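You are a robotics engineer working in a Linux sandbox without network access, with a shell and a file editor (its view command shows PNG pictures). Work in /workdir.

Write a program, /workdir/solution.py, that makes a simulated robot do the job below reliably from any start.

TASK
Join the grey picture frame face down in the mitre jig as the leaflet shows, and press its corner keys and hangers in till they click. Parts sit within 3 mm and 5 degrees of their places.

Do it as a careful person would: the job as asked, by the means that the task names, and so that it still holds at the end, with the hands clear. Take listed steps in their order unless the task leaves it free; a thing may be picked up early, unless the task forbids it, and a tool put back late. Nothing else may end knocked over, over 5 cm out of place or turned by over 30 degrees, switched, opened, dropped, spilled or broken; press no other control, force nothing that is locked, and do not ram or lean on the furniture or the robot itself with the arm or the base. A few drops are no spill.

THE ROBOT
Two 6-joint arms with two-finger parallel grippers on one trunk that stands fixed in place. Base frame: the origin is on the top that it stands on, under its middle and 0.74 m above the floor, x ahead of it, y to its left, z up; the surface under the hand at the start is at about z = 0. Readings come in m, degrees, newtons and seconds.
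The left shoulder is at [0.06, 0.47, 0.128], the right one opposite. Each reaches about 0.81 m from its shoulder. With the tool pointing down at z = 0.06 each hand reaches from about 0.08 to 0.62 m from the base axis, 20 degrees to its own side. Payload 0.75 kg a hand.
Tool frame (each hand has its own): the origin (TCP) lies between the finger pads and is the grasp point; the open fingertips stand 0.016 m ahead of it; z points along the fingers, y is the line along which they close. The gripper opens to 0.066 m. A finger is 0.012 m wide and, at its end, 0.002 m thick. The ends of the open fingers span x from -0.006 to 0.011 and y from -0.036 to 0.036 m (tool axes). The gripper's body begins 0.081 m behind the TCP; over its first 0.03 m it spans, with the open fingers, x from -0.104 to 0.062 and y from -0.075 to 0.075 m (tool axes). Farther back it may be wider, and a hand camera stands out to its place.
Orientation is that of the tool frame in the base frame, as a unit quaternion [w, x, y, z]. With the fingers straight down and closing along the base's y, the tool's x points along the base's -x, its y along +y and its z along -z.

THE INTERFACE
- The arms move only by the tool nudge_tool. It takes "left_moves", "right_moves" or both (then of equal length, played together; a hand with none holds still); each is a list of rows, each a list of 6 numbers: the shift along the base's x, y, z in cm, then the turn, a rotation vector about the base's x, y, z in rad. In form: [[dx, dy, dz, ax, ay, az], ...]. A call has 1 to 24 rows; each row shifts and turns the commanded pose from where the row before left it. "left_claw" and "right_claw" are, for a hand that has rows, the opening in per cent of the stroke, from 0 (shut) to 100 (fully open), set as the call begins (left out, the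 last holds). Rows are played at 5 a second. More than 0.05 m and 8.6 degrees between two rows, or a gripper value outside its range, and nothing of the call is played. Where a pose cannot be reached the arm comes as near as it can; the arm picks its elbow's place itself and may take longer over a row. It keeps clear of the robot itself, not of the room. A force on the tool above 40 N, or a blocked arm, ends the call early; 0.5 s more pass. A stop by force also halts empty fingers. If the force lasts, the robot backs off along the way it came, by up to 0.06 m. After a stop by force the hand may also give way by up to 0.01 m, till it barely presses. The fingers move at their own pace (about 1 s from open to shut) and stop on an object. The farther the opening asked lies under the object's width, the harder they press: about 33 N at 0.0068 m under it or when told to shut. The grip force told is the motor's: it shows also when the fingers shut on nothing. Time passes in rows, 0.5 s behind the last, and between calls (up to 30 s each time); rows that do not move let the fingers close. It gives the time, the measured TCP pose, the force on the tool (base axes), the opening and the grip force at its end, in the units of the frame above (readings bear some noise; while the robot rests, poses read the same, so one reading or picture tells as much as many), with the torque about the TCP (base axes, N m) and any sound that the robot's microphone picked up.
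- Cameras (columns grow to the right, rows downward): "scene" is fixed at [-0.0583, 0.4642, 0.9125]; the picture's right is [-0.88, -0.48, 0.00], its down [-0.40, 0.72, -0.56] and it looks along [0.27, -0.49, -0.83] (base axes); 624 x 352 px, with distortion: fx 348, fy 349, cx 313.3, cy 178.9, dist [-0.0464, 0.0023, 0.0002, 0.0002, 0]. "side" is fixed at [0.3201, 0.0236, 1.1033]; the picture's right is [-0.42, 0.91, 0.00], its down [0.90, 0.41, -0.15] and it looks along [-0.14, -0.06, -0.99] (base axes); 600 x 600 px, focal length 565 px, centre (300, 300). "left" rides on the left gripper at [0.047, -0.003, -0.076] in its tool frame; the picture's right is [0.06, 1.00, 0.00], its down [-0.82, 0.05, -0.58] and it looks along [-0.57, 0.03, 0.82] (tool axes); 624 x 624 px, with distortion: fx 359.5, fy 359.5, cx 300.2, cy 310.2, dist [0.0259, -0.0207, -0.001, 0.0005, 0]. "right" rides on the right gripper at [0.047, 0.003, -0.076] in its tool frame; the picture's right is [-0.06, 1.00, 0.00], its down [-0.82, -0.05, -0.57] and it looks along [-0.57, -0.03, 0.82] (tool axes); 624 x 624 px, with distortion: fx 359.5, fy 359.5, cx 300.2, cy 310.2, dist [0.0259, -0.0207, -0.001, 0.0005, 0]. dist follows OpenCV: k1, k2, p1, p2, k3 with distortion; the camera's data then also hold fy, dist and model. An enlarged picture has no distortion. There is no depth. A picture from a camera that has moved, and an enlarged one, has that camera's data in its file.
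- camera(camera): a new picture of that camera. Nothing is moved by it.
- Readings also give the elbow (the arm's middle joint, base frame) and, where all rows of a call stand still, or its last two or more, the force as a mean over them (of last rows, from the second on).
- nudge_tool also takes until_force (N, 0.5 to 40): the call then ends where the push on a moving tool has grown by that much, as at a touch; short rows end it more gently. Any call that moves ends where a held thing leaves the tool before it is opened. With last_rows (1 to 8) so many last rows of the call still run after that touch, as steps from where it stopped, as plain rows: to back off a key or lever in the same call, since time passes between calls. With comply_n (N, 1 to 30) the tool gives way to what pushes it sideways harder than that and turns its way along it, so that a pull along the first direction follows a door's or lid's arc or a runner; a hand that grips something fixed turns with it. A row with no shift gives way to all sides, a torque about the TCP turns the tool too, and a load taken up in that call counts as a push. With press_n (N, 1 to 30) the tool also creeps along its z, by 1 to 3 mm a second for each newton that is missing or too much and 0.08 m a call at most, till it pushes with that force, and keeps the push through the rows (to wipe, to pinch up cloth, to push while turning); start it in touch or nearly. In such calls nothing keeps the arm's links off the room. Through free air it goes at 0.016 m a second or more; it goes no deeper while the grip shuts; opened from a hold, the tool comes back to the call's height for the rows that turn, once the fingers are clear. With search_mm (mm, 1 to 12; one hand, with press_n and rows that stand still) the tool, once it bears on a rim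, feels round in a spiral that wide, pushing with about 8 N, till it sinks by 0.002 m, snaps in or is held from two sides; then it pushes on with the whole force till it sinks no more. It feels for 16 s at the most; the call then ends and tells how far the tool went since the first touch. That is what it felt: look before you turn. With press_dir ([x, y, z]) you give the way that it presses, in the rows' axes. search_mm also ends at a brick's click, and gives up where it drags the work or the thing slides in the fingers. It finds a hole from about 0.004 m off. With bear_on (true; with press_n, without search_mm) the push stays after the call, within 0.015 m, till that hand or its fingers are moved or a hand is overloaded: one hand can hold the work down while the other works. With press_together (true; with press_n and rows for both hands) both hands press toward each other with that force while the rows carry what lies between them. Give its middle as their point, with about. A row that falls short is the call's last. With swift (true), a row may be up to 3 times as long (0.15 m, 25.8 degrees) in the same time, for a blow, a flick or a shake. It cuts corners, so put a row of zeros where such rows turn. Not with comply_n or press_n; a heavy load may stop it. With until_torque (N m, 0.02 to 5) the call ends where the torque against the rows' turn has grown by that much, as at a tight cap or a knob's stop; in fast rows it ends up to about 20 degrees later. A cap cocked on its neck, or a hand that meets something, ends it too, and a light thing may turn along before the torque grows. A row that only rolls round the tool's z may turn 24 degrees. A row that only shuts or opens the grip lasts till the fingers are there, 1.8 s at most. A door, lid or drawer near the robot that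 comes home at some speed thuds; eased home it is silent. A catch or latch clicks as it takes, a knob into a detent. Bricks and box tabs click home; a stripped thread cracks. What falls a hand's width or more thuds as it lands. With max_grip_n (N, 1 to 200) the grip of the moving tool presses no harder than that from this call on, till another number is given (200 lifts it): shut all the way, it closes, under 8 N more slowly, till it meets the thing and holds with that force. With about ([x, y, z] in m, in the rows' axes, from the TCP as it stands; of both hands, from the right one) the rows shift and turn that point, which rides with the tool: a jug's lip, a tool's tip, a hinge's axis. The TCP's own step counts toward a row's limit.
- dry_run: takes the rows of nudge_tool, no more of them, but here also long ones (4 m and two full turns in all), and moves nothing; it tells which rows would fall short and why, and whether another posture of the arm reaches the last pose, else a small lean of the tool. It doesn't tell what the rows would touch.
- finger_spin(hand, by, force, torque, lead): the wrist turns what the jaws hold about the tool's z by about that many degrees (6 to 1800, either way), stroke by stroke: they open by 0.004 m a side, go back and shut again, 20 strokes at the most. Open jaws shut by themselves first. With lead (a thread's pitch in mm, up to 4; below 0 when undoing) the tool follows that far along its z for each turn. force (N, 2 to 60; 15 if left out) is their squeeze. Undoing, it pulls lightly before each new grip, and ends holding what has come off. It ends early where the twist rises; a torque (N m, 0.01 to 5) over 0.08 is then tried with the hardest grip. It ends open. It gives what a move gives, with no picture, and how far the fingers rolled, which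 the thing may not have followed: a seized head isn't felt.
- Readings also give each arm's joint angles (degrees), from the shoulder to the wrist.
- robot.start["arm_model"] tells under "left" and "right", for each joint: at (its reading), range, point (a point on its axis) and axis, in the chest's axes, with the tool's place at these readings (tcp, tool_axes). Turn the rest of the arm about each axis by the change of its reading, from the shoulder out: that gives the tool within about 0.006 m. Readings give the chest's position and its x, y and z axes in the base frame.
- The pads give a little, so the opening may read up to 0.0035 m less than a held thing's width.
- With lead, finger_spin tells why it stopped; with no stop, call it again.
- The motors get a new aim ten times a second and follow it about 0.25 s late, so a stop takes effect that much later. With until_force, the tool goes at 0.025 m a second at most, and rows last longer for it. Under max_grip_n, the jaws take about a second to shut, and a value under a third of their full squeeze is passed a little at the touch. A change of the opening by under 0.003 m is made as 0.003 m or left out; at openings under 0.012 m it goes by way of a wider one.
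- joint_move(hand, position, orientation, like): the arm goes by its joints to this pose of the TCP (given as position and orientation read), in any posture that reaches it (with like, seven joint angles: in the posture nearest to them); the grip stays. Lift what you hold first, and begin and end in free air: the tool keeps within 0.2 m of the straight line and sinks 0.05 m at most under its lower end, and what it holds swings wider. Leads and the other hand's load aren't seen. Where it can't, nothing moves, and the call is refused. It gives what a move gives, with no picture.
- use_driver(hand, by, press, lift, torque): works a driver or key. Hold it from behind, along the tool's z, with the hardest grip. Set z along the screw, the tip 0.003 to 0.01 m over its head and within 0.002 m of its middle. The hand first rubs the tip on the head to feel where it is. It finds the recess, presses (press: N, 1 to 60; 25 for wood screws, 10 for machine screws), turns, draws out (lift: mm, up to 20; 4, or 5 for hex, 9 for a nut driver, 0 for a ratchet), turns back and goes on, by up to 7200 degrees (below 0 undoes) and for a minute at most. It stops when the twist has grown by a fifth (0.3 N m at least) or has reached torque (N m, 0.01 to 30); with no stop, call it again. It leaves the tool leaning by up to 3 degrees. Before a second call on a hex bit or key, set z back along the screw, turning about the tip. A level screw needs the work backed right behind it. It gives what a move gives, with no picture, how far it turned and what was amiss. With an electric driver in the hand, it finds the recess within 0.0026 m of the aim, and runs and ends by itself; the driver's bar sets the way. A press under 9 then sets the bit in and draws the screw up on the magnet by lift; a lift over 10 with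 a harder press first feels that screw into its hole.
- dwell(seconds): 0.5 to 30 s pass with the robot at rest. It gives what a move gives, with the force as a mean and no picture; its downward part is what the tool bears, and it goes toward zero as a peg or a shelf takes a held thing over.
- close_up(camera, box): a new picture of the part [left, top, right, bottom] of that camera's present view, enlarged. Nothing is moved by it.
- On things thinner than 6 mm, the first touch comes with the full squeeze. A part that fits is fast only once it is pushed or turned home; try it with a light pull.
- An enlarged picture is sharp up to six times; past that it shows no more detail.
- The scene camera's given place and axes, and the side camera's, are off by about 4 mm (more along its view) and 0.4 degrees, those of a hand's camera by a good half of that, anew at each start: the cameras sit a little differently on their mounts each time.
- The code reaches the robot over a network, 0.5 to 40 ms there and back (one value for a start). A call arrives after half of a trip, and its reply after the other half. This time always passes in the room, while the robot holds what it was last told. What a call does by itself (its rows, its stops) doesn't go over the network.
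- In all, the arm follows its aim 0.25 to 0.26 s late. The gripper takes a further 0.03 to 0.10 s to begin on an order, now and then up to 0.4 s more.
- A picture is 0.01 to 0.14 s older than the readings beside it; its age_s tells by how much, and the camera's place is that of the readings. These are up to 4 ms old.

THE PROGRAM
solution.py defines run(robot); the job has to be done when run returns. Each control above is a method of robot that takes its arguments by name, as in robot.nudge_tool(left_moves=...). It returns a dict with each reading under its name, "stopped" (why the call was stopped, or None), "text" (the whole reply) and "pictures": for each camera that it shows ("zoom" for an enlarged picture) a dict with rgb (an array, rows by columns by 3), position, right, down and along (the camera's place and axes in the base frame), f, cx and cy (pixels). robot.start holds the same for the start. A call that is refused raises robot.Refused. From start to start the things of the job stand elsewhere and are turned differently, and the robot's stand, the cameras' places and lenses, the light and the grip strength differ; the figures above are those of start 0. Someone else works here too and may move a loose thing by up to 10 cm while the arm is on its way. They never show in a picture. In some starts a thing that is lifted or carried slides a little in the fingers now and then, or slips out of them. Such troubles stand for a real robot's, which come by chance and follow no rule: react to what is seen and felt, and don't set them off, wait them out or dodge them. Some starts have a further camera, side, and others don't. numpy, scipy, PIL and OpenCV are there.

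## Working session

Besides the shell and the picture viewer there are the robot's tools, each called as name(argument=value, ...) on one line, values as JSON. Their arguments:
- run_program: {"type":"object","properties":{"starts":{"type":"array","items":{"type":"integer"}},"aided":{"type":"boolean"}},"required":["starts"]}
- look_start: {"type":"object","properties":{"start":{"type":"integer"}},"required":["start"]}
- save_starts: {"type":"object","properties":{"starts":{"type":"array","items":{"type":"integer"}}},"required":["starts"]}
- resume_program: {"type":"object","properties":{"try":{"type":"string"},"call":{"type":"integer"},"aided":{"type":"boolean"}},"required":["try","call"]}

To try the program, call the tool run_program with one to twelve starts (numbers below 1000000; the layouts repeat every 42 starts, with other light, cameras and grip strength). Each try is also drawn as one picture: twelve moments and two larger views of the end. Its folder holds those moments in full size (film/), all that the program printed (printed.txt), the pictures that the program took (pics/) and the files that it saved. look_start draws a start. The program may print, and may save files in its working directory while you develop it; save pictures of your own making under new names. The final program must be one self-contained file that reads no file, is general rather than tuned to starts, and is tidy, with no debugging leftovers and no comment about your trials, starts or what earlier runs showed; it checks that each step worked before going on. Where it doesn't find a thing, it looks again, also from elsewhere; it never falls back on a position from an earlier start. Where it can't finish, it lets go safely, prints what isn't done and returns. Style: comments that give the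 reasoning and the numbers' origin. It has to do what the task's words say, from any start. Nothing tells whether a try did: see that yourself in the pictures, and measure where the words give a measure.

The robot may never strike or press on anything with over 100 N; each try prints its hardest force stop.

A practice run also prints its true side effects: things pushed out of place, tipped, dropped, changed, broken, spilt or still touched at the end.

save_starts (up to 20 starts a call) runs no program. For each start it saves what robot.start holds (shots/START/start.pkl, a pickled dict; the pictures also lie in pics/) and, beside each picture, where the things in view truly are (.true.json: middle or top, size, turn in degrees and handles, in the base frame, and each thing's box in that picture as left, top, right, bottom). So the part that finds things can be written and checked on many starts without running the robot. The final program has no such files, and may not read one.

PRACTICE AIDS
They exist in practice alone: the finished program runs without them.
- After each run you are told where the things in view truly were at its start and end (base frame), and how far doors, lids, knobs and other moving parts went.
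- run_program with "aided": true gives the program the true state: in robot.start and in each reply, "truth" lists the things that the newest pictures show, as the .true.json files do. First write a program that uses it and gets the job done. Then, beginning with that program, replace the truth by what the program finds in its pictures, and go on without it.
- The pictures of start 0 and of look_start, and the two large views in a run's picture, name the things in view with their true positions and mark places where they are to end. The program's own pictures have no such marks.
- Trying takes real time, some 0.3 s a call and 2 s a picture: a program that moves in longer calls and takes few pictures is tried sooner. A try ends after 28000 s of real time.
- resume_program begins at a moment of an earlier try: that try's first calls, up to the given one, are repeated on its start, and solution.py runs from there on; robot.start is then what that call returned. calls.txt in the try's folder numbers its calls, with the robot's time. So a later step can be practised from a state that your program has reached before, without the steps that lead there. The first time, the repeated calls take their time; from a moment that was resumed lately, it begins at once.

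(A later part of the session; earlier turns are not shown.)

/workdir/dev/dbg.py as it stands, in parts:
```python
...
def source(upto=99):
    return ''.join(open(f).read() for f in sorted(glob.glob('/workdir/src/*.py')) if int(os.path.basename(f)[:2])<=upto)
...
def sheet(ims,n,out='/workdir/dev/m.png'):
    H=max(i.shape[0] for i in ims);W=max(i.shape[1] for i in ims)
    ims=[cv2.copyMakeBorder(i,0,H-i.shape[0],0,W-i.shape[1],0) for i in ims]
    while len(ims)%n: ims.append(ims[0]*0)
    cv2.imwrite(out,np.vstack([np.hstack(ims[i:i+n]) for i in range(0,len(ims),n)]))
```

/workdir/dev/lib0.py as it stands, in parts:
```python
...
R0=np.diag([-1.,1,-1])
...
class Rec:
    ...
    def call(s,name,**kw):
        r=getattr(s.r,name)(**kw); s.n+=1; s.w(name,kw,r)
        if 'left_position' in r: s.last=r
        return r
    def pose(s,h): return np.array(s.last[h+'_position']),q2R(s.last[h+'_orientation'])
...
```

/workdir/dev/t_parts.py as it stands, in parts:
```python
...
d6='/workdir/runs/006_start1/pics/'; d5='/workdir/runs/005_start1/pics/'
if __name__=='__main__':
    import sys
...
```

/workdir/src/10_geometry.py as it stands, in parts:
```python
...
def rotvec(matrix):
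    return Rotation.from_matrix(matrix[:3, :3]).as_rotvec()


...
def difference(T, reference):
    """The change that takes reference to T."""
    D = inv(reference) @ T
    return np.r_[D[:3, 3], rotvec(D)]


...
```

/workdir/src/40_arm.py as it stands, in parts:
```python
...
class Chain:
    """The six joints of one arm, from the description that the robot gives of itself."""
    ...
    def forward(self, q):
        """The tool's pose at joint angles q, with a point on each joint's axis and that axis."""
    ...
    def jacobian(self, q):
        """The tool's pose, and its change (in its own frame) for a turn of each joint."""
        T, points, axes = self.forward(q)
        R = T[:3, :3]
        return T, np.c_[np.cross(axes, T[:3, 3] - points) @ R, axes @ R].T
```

View /workdir/dev/m.png

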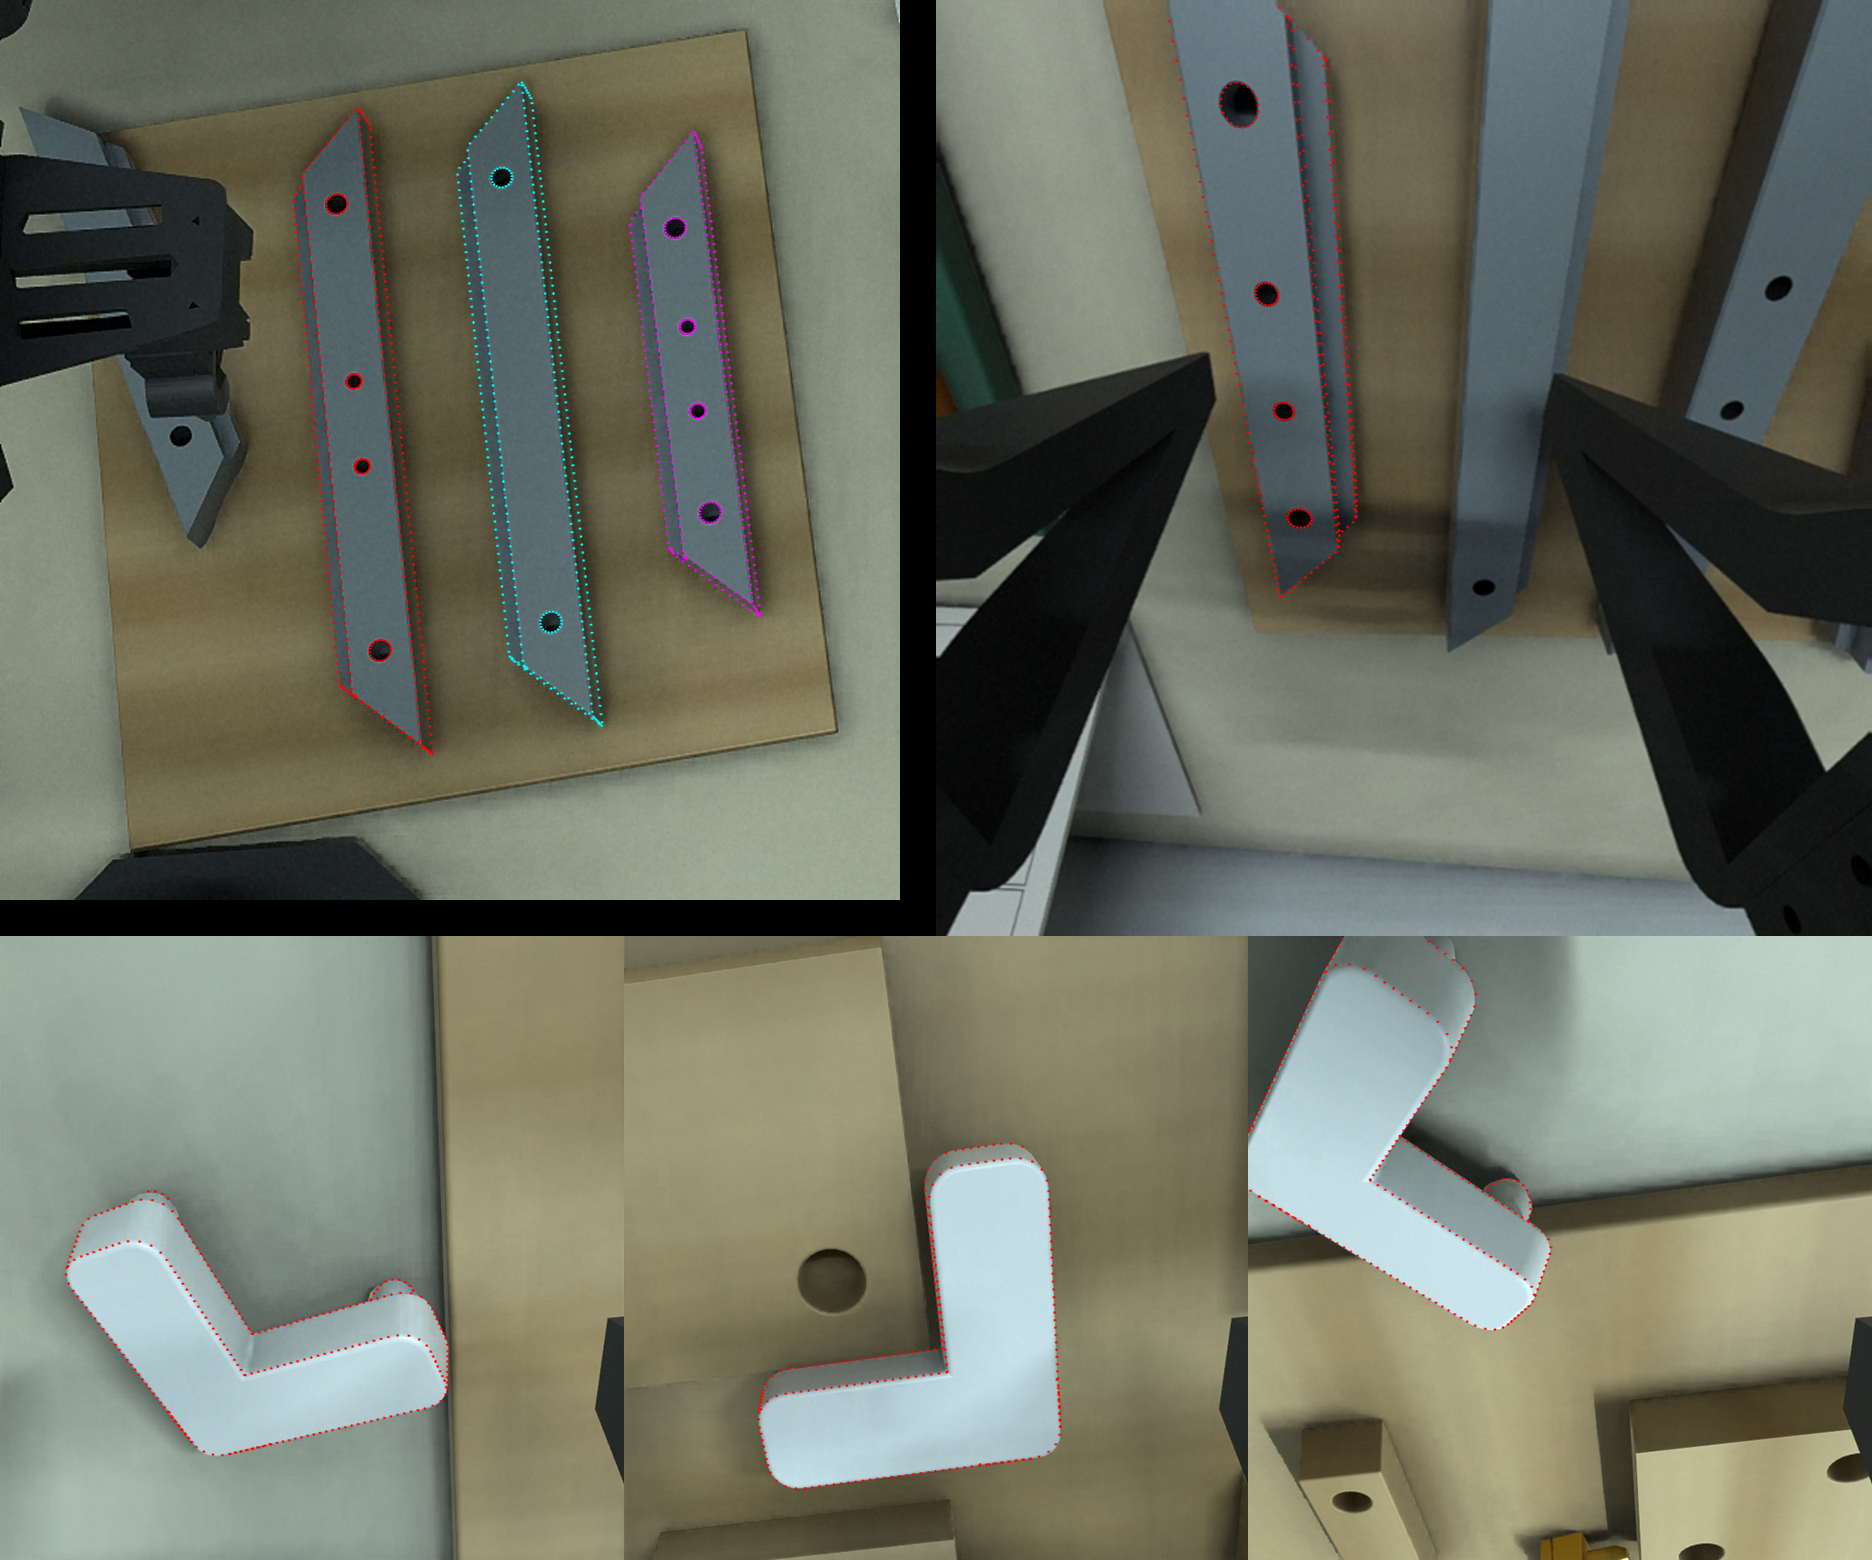

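```bash
cd /workdir; cat >> src/40_arm.py <<'E'

    def solve(self, goal, q):
        """The joint angles nearest q that give the goal pose, and whether they were found."""
        for _ in range(40):
            T, J = self.jacobian(q)
            error = difference(goal, T)
            if np.abs(error).max() < 1e-6:
                return q, True
            step = np.linalg.solve(J.T @ J + 1e-6 * np.eye(6), J.T @ error)
            q = q + step * min(1, 0.4 / np.abs(step).max())
        return q, False
E
cat > solution.py <<'E'
import sys; sys.path.insert(0,'/workdir/dev')
from lib0 import Rec,say,R0,Rz,Ry
import dbg
exec(dbg.source(40))
def run(robot):
    s=Rec(robot); rng=np.random.default_rng(1)
    H=('left','right'); ch={h:Chain(robot.start,h) for h in H}
    q={h:np.array(robot.start[h+'_joint angles'])[ch[h].used]*DEG for h in H}
    def to(goal,n=1,hold=0):
        a={}
        for h in H:
            rows=[]; T=ch[h].forward(q[h])[0]
            for k in range(1,n+1):
                U=ch[h].forward(q[h]+(goal[h]-q[h])*k/n)[0]
                rows.append([*map(float,(U[:3,3]-T[:3,3])*100),*map(float,rotvec(U[:3,:3]@T[:3,:3].T))]); T=U
            a[h+'_moves']=rows+[[0.]*6]*hold; q[h]=goal[h]
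        s.cmd={h:q[h] for h in H}
        s.call('nudge_tool',**a)
    for P in ({'left':(0.3,0.3,0.13),'right':(0.3,-0.3,0.13)},{'left':(0.25,-0.03,0.15),'right':(0.4,-0.3,0.13)},{'left':(0.3,0.3,0.13),'right':(0.25,0.03,0.15)}):
        base={h:ch[h].solve(pose(P[h],R0),q[h])[0] for h in H}
        to(base,20)
        for t in(0.5,0.5,1,2,5): s.call('dwell',seconds=t)
        for k in range(40):
            goal={}
            for h in H:
                d=np.exp(rng.uniform(np.log(0.1),np.log(2.5),6))*DEG*[.6,.6,.8,1.3,1.3,1.3]
                sg=np.where(rng.uniform(size=6)<0.5-(q[h]-base[h])/(8*DEG),1,-1)
                goal[h]=q[h]+d*sg*(rng.uniform(size=6)<0.8)
            to(goal,2)
            if k%5==4: s.call('dwell',seconds=0.5); s.call('dwell',seconds=2)
E
```

```text
(no output)
```

run_program(starts=[3,4], aided=true)

```text
start 3: the program ran to its end; ended at 246 s after 186 calls; force stops 0; side effects: none; picture: runs/009_start3/film.png
truly, at the start (base frame, m): plain long moulding middle [0.411, 0.206, 0.016], turned -172.0 degrees; plain short moulding middle [0.344, 0.361, 0.016], turned 16.0 degrees; drilled long moulding middle [0.289, 0.27, 0.016], turned 11.0 degrees; drilled short moulding middle [0.366, 0.14, 0.016], turned 6.0 degrees; corner key middle [0.202, -0.342, 0.017], turned 157.0 degrees; corner key middle [0.252, -0.448, 0.015], turned -130.0 degrees; corner key middle [0.317, -0.293, 0.017], turned 24.0 degrees; corner key middle [0.432, -0.291, 0.009], turned -161.0 degrees; bridge hanger middle [0.353, -0.425, 0.011], turned -104.0 degrees; bridge hanger middle [0.41, -0.36, 0.011], turned -71.0 degrees; mitre jig middle [0.29, -0.08, 0.014], turned -90.0 degrees; fittings board middle [0.304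, -0.372, 0.009], turned -84.0 degrees; joining leaflet middle [0.575, -0.08, 0.133], turned -90.0 degrees; moulding board middle [0.295, 0.24, 0.003], turned -79.0 degrees; lantern plinth middle [0.54, -0.531, 0.012], turned -62.0 degrees
truly, at the end (base frame, m): plain long moulding middle [0.411, 0.206, 0.016], turned -172.0 degrees; plain short moulding middle [0.344, 0.361, 0.016], turned 16.0 degrees; drilled long moulding middle [0.289, 0.27, 0.016], turned 11.0 degrees; drilled short moulding middle [0.366, 0.14, 0.016], turned 6.0 degrees; corner key middle [0.202, -0.342, 0.017], turned 157.0 degrees; corner key middle [0.252, -0.448, 0.015], turned -130.0 degrees; corner key middle [0.317, -0.293, 0.017], turned 24.0 degrees; corner key middle [0.432, -0.291, 0.009], turned -161.0 degrees; bridge hanger middle [0.353, -0.425, 0.011], turned -104.0 degrees; bridge hanger middle [0.41, -0.36, 0.011], turned -71.0 degrees; moulding board middle [0.295, 0.24, 0.003], turned -79.0 degrees; mitre jig middle [0.29, -0.08, 0.014], turned -90.0 degrees; joining leaflet middle [0.575, -0.08, 0.133], turned -90.0 degrees; fittings board middle [0.304, -0.372, 0.009], turned -84.0 degrees

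start 4: the program ran to its end; ended at 247 s after 186 calls; force stops 0; side effects: none; picture: runs/009_start4/film.png
truly, at the start (base frame, m): plain long moulding middle [0.289, 0.227, 0.016], turned 0.0 degrees; plain short moulding middle [0.264, 0.414, 0.01], turned 0.0 degrees; drilled long moulding middle [0.289, 0.287, 0.016], turned 0.0 degrees; drilled short moulding middle [0.289, 0.167, 0.016], turned 0.0 degrees; corner key middle [0.182, -0.267, 0.009], turned 40.0 degrees; corner key middle [0.425, -0.341, 0.015], turned 104.0 degrees; corner key middle [0.331, -0.245, 0.017], turned -93.0 degrees; corner key middle [0.216, -0.394, 0.012], turned 80.0 degrees; bridge hanger middle [0.357, -0.41, 0.009], turned 151.0 degrees; bridge hanger middle [0.314, -0.398, 0.009], turned -68.0 degrees; mitre jig middle [0.29, -0.03, 0.014], turned -90.0 degrees; fittings board middle [0.321, -0.302, 0.009], turned -93.0 degrees; joining leaflet middle [0.562, 0.052, 0.133], turned -90.0 degrees; moulding board middle [0.289, 0.257, 0.003], turned -90.0 degrees; lantern plinth middle [0.588, -0.493, 0.012], turned -70.0 degrees
truly, at the end (base frame, m): plain long moulding middle [0.289, 0.227, 0.016], turned 0.0 degrees; plain short moulding middle [0.264, 0.414, 0.01], turned 0.0 degrees; drilled long moulding middle [0.289, 0.287, 0.016], turned 0.0 degrees; drilled short moulding middle [0.289, 0.167, 0.016], turned 0.0 degrees; corner key middle [0.182, -0.267, 0.009], turned 40.0 degrees; corner key middle [0.425, -0.341, 0.015], turned 104.0 degrees; corner key middle [0.331, -0.245, 0.017], turned -93.0 degrees; corner key middle [0.216, -0.394, 0.012], turned 80.0 degrees; bridge hanger middle [0.357, -0.41, 0.009], turned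 151.0 degrees; bridge hanger middle [0.314, -0.398, 0.009], turned -68.0 degrees; mitre jig middle [0.29, -0.03, 0.014], turned -90.0 degrees; moulding board middle [0.289, 0.257, 0.003], turned -90.0 degrees; joining leaflet middle [0.562, 0.052, 0.133], turned -90.0 degrees; fittings board middle [0.321, -0.302, 0.009], turned -93.0 degrees
```

```bash
cd /workdir/dev; python3 -c "import matplotlib; print(matplotlib.__version__)"; cat > t_fr.py <<'E'
from dbg import *
exec(source(40)); np.set_printoptions(precision=2,suppress=True,linewidth=190)
import sys
def load(d,h):
    L=[json.loads(l) for l in open(d+'/log.jsonl')]; ch=Chain(L[0]['r'],h)
    Q=np.array([np.array(x['r'][h+'_joint angles'])[ch.used] for x in L]); C=np.array([Q[0]]+[np.array(x['cmd'][h])/DEG for x in L[1:]]); t=np.array([x['r']['time_s'] for x in L])
    return L,ch,Q,C,t
if __name__=='__main__':
  L,ch,Q,C,t=load('/workdir/runs/009_start3','left')
  for i in list(range(0,30))+list(range(61,90)): print(i,L[i]['name'][:5],t[i],'dC',C[i]-C[max(i-1,0)],'dQ',Q[i]-Q[max(i-1,0)],'lead',C[i]-Q[i],L[i]['r']['left_contact_force'])
  ims=[]
  for d in('3','4'):
    for h in('left','right'):
        L,ch,Q,C,t=load('/workdir/runs/009_start'+d,h)
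        for j in range(6):
            im=np.full((300,300,3),255,'u1'); sc=[60,60,60,30,30,30][j]
            cv2.line(im,(150,0),(150,300),(200,200,200));cv2.line(im,(0,150),(300,150),(200,200,200))
            for i in range(2,len(L)):
                if (i-1)%62==0: continue
                x=C[i,j]-Q[i-1,j]; y=C[i,j]-Q[i,j]; col=[(0,0,255),(0,160,0),(255,0,0)][min(2,(i-1)//62)]
                cv2.circle(im,(int(150+x*sc),int(150-y*sc)),2,col,-1 if L[i]['name']!='dwell' else 1)
            cv2.putText(im,f'{d}{h} j{j+1} +-{150/sc}',(3,14),0,.5,(0,0,0)); ims.append(im)
  sheet(ims,6)
E
python3 t_fr.py
```

```text
0 start 0.0 dC [0. 0. 0. 0. 0. 0.] dQ [0. 0. 0. 0. 0. 0.] lead [0. 0. 0. 0. 0. 0.] [0.5, 0.9, -0.8]
1 nudge 4.7 dC [-28.64 -50.09  89.58   0.02 -40.25 -28.59] dQ [-28.7 -49.8  88.4   0.5 -38.5 -28.8] lead [ 0.06 -0.29  1.18 -0.48 -1.75  0.21] [10.3, -9.2, 0.9]
2 dwell 5.7 dC [0. 0. 0. 0. 0. 0.] dQ [-0.1 -0.2  0.3  0.  -0.2 -0.1] lead [ 0.16 -0.09  0.88 -0.48 -1.55  0.31] [10.7, -8.8, 1.4]
3 dwell 6.7 dC [0. 0. 0. 0. 0. 0.] dQ [0.  0.  0.1 0.  0.  0. ] lead [ 0.16 -0.09  0.78 -0.48 -1.55  0.31] [10.1, -7.9, 1.6]
4 dwell 8.2 dC [0. 0. 0. 0. 0. 0.] dQ [ 0.  -0.1  0.   0.   0.   0. ] lead [ 0.16  0.01  0.78 -0.48 -1.55  0.31] [8.7, -7.4, 0.1]
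5 dwell 10.7 dC [0. 0. 0. 0. 0. 0.] dQ [-0.1  0.   0.1  0.   0.   0. ] lead [ 0.26  0.01  0.68 -0.48 -1.55  0.31] [7.8, -5.6, 0.0]
6 dwell 16.3 dC [0. 0. 0. 0. 0. 0.] dQ [ 0.  -0.2  0.1  0.  -0.1  0. ] lead [ 0.26  0.21  0.58 -0.48 -1.45  0.31] [6.2, -5.1, -0.9]
7 nudge 17.2 dC [-0.31  1.28 -0.13  2.75 -0.35 -0.51] dQ [-0.6  0.   0.   2.9 -0.5 -1.1] lead [ 0.55  1.48  0.45 -0.62 -1.3   0.9 ] [1.7, -2.4, 4.4]
8 nudge 18.1 dC [-0.07  0.   -0.35 -0.16  1.02  0.  ] dQ [0.  0.  0.  0.  0.4 0.2] lead [ 0.48  1.48  0.1  -0.78 -0.68  0.7 ] [-3.0, 0.3, 0.2]
9 nudge 19.0 dC [ 0.   -0.23  0.   -0.14 -1.14  2.5 ] dQ [ 0.   0.   0.  -0.2 -0.3  2.5] lead [ 0.48  1.25  0.1  -0.72 -1.51  0.7 ] [-5.0, 4.2, -2.2]
10 nudge 19.9 dC [-1.48  0.    0.18 -0.16 -0.3  -1.52] dQ [-1.3  0.  -0.1 -0.2 -0.4 -1.3] lead [ 0.3   1.25  0.38 -0.68 -1.41  0.49] [0.6, -0.7, 1.6]
11 nudge 20.9 dC [-0.31 -0.75  0.21  0.    0.71  0.  ] dQ [-0.4  0.   0.2  0.   0.1 -0.3] lead [ 0.4   0.5   0.39 -0.68 -0.8   0.79] [10.0, -7.2, -0.2]
12 dwell 21.9 dC [0. 0. 0. 0. 0. 0.] dQ [0. 0. 0. 0. 0. 0.] lead [ 0.4   0.5   0.39 -0.68 -0.8   0.79] [8.0, -5.5, 0.6]
13 dwell 24.4 dC [0. 0. 0. 0. 0. 0.] dQ [0.  0.  0.1 0.  0.1 0. ] lead [ 0.4   0.5   0.29 -0.68 -0.9   0.79] [7.9, -5.9, -0.6]
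14 nudge 25.3 dC [-0.67  0.25 -0.16 -2.39 -0.14 -0.35] dQ [-0.6  0.   0.  -2.2 -0.1 -0.3] lead [ 0.33  0.75  0.13 -0.88 -0.94  0.74] [1.5, -2.2, -3.3]
15 nudge 26.2 dC [ 0.07 -0.11  0.7  -0.82  0.22  0.  ] dQ [-0.1 -0.1  0.1 -0.7  0.2 -0.1] lead [ 0.5   0.74  0.73 -0.99 -0.92  0.84] [7.3, -5.1, 1.8]
16 nudge 27.2 dC [ 0.    0.54 -0.13  0.    0.14  0.17] dQ [0.  0.  0.2 0.  0.  0. ] lead [ 0.5   1.28  0.4  -0.99 -0.79  1.01] [6.0, -3.3, 2.4]
17 nudge 28.1 dC [ 0.52 -0.56  0.14 -0.14  0.16  2.9 ] dQ [ 0.4  0.   0.  -0.4  0.4  2.9] lead [ 0.62  0.73  0.54 -0.73 -1.03  1.01] [8.2, -4.5, 1.7]
18 nudge 29.0 dC [ 0.19 -0.07  0.    0.    0.16 -0.17] dQ [0.2 0.  0.1 0.  0.  0.3] lead [ 0.61  0.65  0.44 -0.73 -0.86  0.54] [4.9, -2.0, -1.5]
19 dwell 30.0 dC [0. 0. 0. 0. 0. 0.] dQ [0. 0. 0. 0. 0. 0.] lead [ 0.61  0.65  0.44 -0.73 -0.86  0.54] [4.3, -1.4, -1.1]
20 dwell 32.6 dC [0. 0. 0. 0. 0. 0.] dQ [0.  0.  0.  0.  0.1 0. ] lead [ 0.61  0.65  0.44 -0.73 -0.96  0.54] [3.2, -1.5, -1.6]
21 nudge 33.5 dC [0.88 0.07 1.15 1.78 2.54 0.  ] dQ [ 0.9 -0.1  1.2  1.5  2.4  0. ] lead [ 0.59  0.82  0.38 -0.46 -0.82  0.54] [9.1, -4.5, -0.3]
22 nudge 34.5 dC [ 0.82  0.27  0.    0.33 -2.74 -2.87] dQ [ 0.7  0.   0.1  0.5 -2.  -2.8] lead [ 0.71  1.09  0.28 -0.63 -1.56  0.47] [4.8, -1.3, 0.8]
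23 nudge 35.4 dC [0.27 0.79 0.63 0.   0.   0.25] dQ [ 0.3  0.   0.4  0.  -0.4  0.1] lead [ 0.69  1.88  0.52 -0.63 -1.16  0.61] [3.3, -0.4, 4.4]
24 nudge 36.4 dC [ 0.   -0.62 -1.07  0.31  0.98 -1.72] dQ [ 0.   0.  -0.1  0.2  0.6 -1.7] lead [ 0.69  1.27 -0.45 -0.52 -0.78  0.59] [-2.4, 3.2, -6.1]
25 nudge 37.4 dC [ 0.    0.16 -0.18  1.44 -0.41  0.  ] dQ [ 0.1  0.  -0.1  1.3  0.  -0.1] lead [ 0.59  1.43 -0.53 -0.38 -1.2   0.69] [-4.3, 2.6, -4.6]
26 dwell 38.4 dC [0. 0. 0. 0. 0. 0.] dQ [ 0.   0.  -0.1  0.  -0.1  0. ] lead [ 0.59  1.43 -0.43 -0.38 -1.1   0.69] [-4.3, 3.2, -4.8]
27 dwell 40.9 dC [0. 0. 0. 0. 0. 0.] dQ [ 0.   0.  -0.1  0.1  0.   0.1] lead [ 0.59  1.43 -0.33 -0.48 -1.1   0.59] [-4.7, 2.4, -4.0]
28 nudge 41.8 dC [-1.22  0.    0.8   1.14 -1.32 -0.83] dQ [-1.2  0.   0.   1.2 -1.1 -1.1] lead [ 0.57  1.43  0.47 -0.54 -1.31  0.86] [2.8, -3.9, 4.8]
29 nudge 42.8 dC [ 0.   -0.28  0.   -0.41 -0.74 -0.43] dQ [ 0.   0.   0.  -0.2 -0.6  0. ] lead [ 0.57  1.15  0.47 -0.75 -1.46  0.44] [4.8, -4.2, 3.8]
61 dwell 79.3 dC [0. 0. 0. 0. 0. 0.] dQ [0.  0.  0.1 0.  0.  0. ] lead [ 0.82  0.34  0.67 -0.64 -1.09  0.81] [8.0, -4.7, 2.0]
62 dwell 81.8 dC [0. 0. 0. 0. 0. 0.] dQ [ 0.  -0.1  0.   0.   0.   0. ] lead [ 0.82  0.44  0.67 -0.64 -1.09  0.81] [6.8, -3.8, 0.3]
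63 nudge 86.3 dC [ 34.74  48.08 -73.6   -1.32  26.7   35.31] dQ [ 35.4  46.7 -70.5  -2.   24.4  36.1] lead [ 0.16  1.83 -2.43  0.04  1.22  0.01] [-9.2, 22.8, -8.5]
64 dwell 87.3 dC [0. 0. 0. 0. 0. 0.] dQ [ 0.1  0.2 -0.5  0.   0.2  0.1] lead [ 0.06  1.63 -1.93  0.04  1.02 -0.09] [-7.9, 23.1, -6.7]
65 dwell 88.4 dC [0. 0. 0. 0. 0. 0.] dQ [0.  0.1 0.  0.  0.  0. ] lead [ 0.06  1.53 -1.93  0.04  1.02 -0.09] [-8.3, 21.9, -6.4]
66 dwell 89.9 dC [0. 0. 0. 0. 0. 0.] dQ [ 0.   0.  -0.1  0.   0.   0. ] lead [ 0.06  1.53 -1.83  0.04  1.02 -0.09] [-8.0, 19.4, -4.6]
67 dwell 92.4 dC [0. 0. 0. 0. 0. 0.] dQ [ 0.   0.  -0.1  0.   0.1  0. ] lead [ 0.06  1.53 -1.73  0.04  0.92 -0.09] [-5.9, 16.1, -5.1]
68 dwell 97.9 dC [0. 0. 0. 0. 0. 0.] dQ [ 0.   0.1 -0.1  0.   0.   0. ] lead [ 0.06  1.43 -1.63  0.04  0.92 -0.09] [-5.3, 11.0, -2.7]
69 nudge 98.8 dC [ 0.1   0.79  0.16 -0.6   0.    1.52] dQ [ 0.1  0.6  0.  -0.6  0.1  1.3] lead [ 0.06  1.62 -1.46  0.04  0.82  0.13] [0.2, 3.0, 3.0]
70 nudge 99.8 dC [ 0.76 -0.11 -1.13 -0.78  0.    0.  ] dQ [ 0.7  0.3 -1.  -0.6  0.4  0.2] lead [ 0.12  1.21 -1.6  -0.14  0.42 -0.07] [-4.1, 14.2, -2.5]
71 nudge 100.7 dC [-0.38 -0.26  0.    0.69  0.2   0.  ] dQ [ 0.   0.  -0.4  0.2  0.4  0. ] lead [-0.26  0.95 -1.2   0.35  0.21 -0.07] [-8.2, 23.0, -7.8]
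72 nudge 101.6 dC [ 0.24  0.13 -0.08  0.    0.    0.  ] dQ [ 0.   0.  -0.1  0.   0.1  0.1] lead [-0.02  1.08 -1.18  0.35  0.11 -0.17] [-7.4, 21.9, -6.9]
73 nudge 102.5 dC [ 0.85  0.54 -0.68  1.17 -0.4  -3.05] dQ [ 0.6  0.   0.   1.4 -1.1 -3. ] lead [ 0.23  1.62 -1.86  0.11  0.81 -0.22] [-4.1, 12.8, -1.2]
74 dwell 103.6 dC [0. 0. 0. 0. 0. 0.] dQ [ 0.1  0.   0.   0.  -0.1  0. ] lead [ 0.13  1.62 -1.86  0.11  0.91 -0.22] [-1.7, 7.5, 0.8]
75 dwell 106.1 dC [0. 0. 0. 0. 0. 0.] dQ [ 0.   0.1  0.   0.  -0.1  0. ] lead [ 0.13  1.52 -1.86  0.11  1.01 -0.22] [-1.5, 6.8, 1.0]
76 nudge 107.0 dC [-0.07  0.   -0.1  -0.57 -2.68 -0.21] dQ [ 0.   0.5 -0.8 -0.3 -1.7 -0.3] lead [ 0.05  1.02 -1.16 -0.15  0.03 -0.13] [-8.6, 23.0, -5.0]
77 nudge 107.9 dC [-1.41  0.43 -0.16  1.76  0.54 -1.29] dQ [-1.2  0.3 -0.3  1.6 -0.1 -1.1] lead [-0.15  1.15 -1.01  0.01  0.67 -0.32] [1.2, -6.7, 6.2]
78 nudge 108.8 dC [ 0.41 -0.12  0.    0.14  0.27 -0.99] dQ [ 0.2  0.   0.4  0.  -0.1 -0.7] lead [ 0.05  1.03 -1.41  0.15  1.04 -0.6 ] [2.7, -8.4, 5.8]
79 nudge 109.8 dC [-0.42  0.    0.32  0.    0.    0.88] dQ [-0.1  0.   0.4  0.   0.1  0.1] lead [-0.26  1.03 -1.5   0.15  0.94  0.18] [-0.9, -0.2, 2.0]
80 nudge 110.7 dC [-0.36 -0.4   0.14 -0.2   0.   -0.37] dQ [-0.4  0.   0.2  0.  -0.1  0. ] lead [-0.23  0.63 -1.56 -0.05  1.04 -0.19] [4.9, -12.6, 5.1]
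81 dwell 111.7 dC [0. 0. 0. 0. 0. 0.] dQ [0. 0. 0. 0. 0. 0.] lead [-0.23  0.63 -1.56 -0.05  1.04 -0.19] [0.3, -3.4, 1.3]
82 dwell 114.2 dC [0. 0. 0. 0. 0. 0.] dQ [0. 0. 0. 0. 0. 0.] lead [-0.23  0.63 -1.56 -0.05  1.04 -0.19] [0.8, -3.8, 1.9]
83 nudge 115.2 dC [ 1.45 -0.27 -1.13 -0.62  1.86  0.  ] dQ [ 1.1  0.  -1.2 -0.7  2.2 -0.1] lead [ 0.13  0.36 -1.49  0.03  0.7  -0.09] [-5.6, 15.7, -7.5]
84 nudge 116.1 dC [ 0.   -0.52  0.28 -1.47 -0.24  0.18] dQ [ 0.1  0.  -0.2 -1.3  0.   0. ] lead [ 0.03 -0.16 -1.01 -0.14  0.46  0.09] [3.4, -8.1, 2.1]
85 nudge 117.0 dC [-0.11  0.    0.6   0.   -0.76  0.  ] dQ [ 0.   0.   0.5  0.  -0.7  0. ] lead [-0.08 -0.16 -0.91 -0.14  0.39  0.09] [6.7, -18.3, 6.5]
86 nudge 117.9 dC [-1.16 -0.94  0.13 -1.02 -0.38  0.26] dQ [-1.   0.   0.4 -1.1 -0.5  0.4] lead [-0.24 -1.1  -1.18 -0.06  0.51 -0.05] [2.9, -10.3, -1.5]
87 nudge 118.8 dC [-0.42  0.08  0.7   0.    0.    2.26] dQ [-0.5 -0.2  1.   0.  -0.5  1.8] lead [-0.15 -0.82 -1.48 -0.06  1.01  0.41] [10.0, -26.3, 5.5]
88 dwell 119.9 dC [0. 0. 0. 0. 0. 0.] dQ [ 0.  -0.1  0.1  0.   0.   0.1] lead [-0.15 -0.72 -1.58 -0.06  1.01  0.31] [6.7, -19.9, 1.1]
89 dwell 122.4 dC [0. 0. 0. 0. 0. 0.] dQ [ 0.  -0.1 -0.1  0.   0.1  0.1] lead [-0.15 -0.62 -1.48 -0.06  0.91  0.21] [2.7, -6.0, -2.8]Traceback (most recent call last):
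  File "<string>", line 1, in <module>
    import matplotlib; print(matplotlib.__version__)
    ^^^^^^^^^^^^^^^^^
ModuleNotFoundError: No module named 'matplotlib'
```

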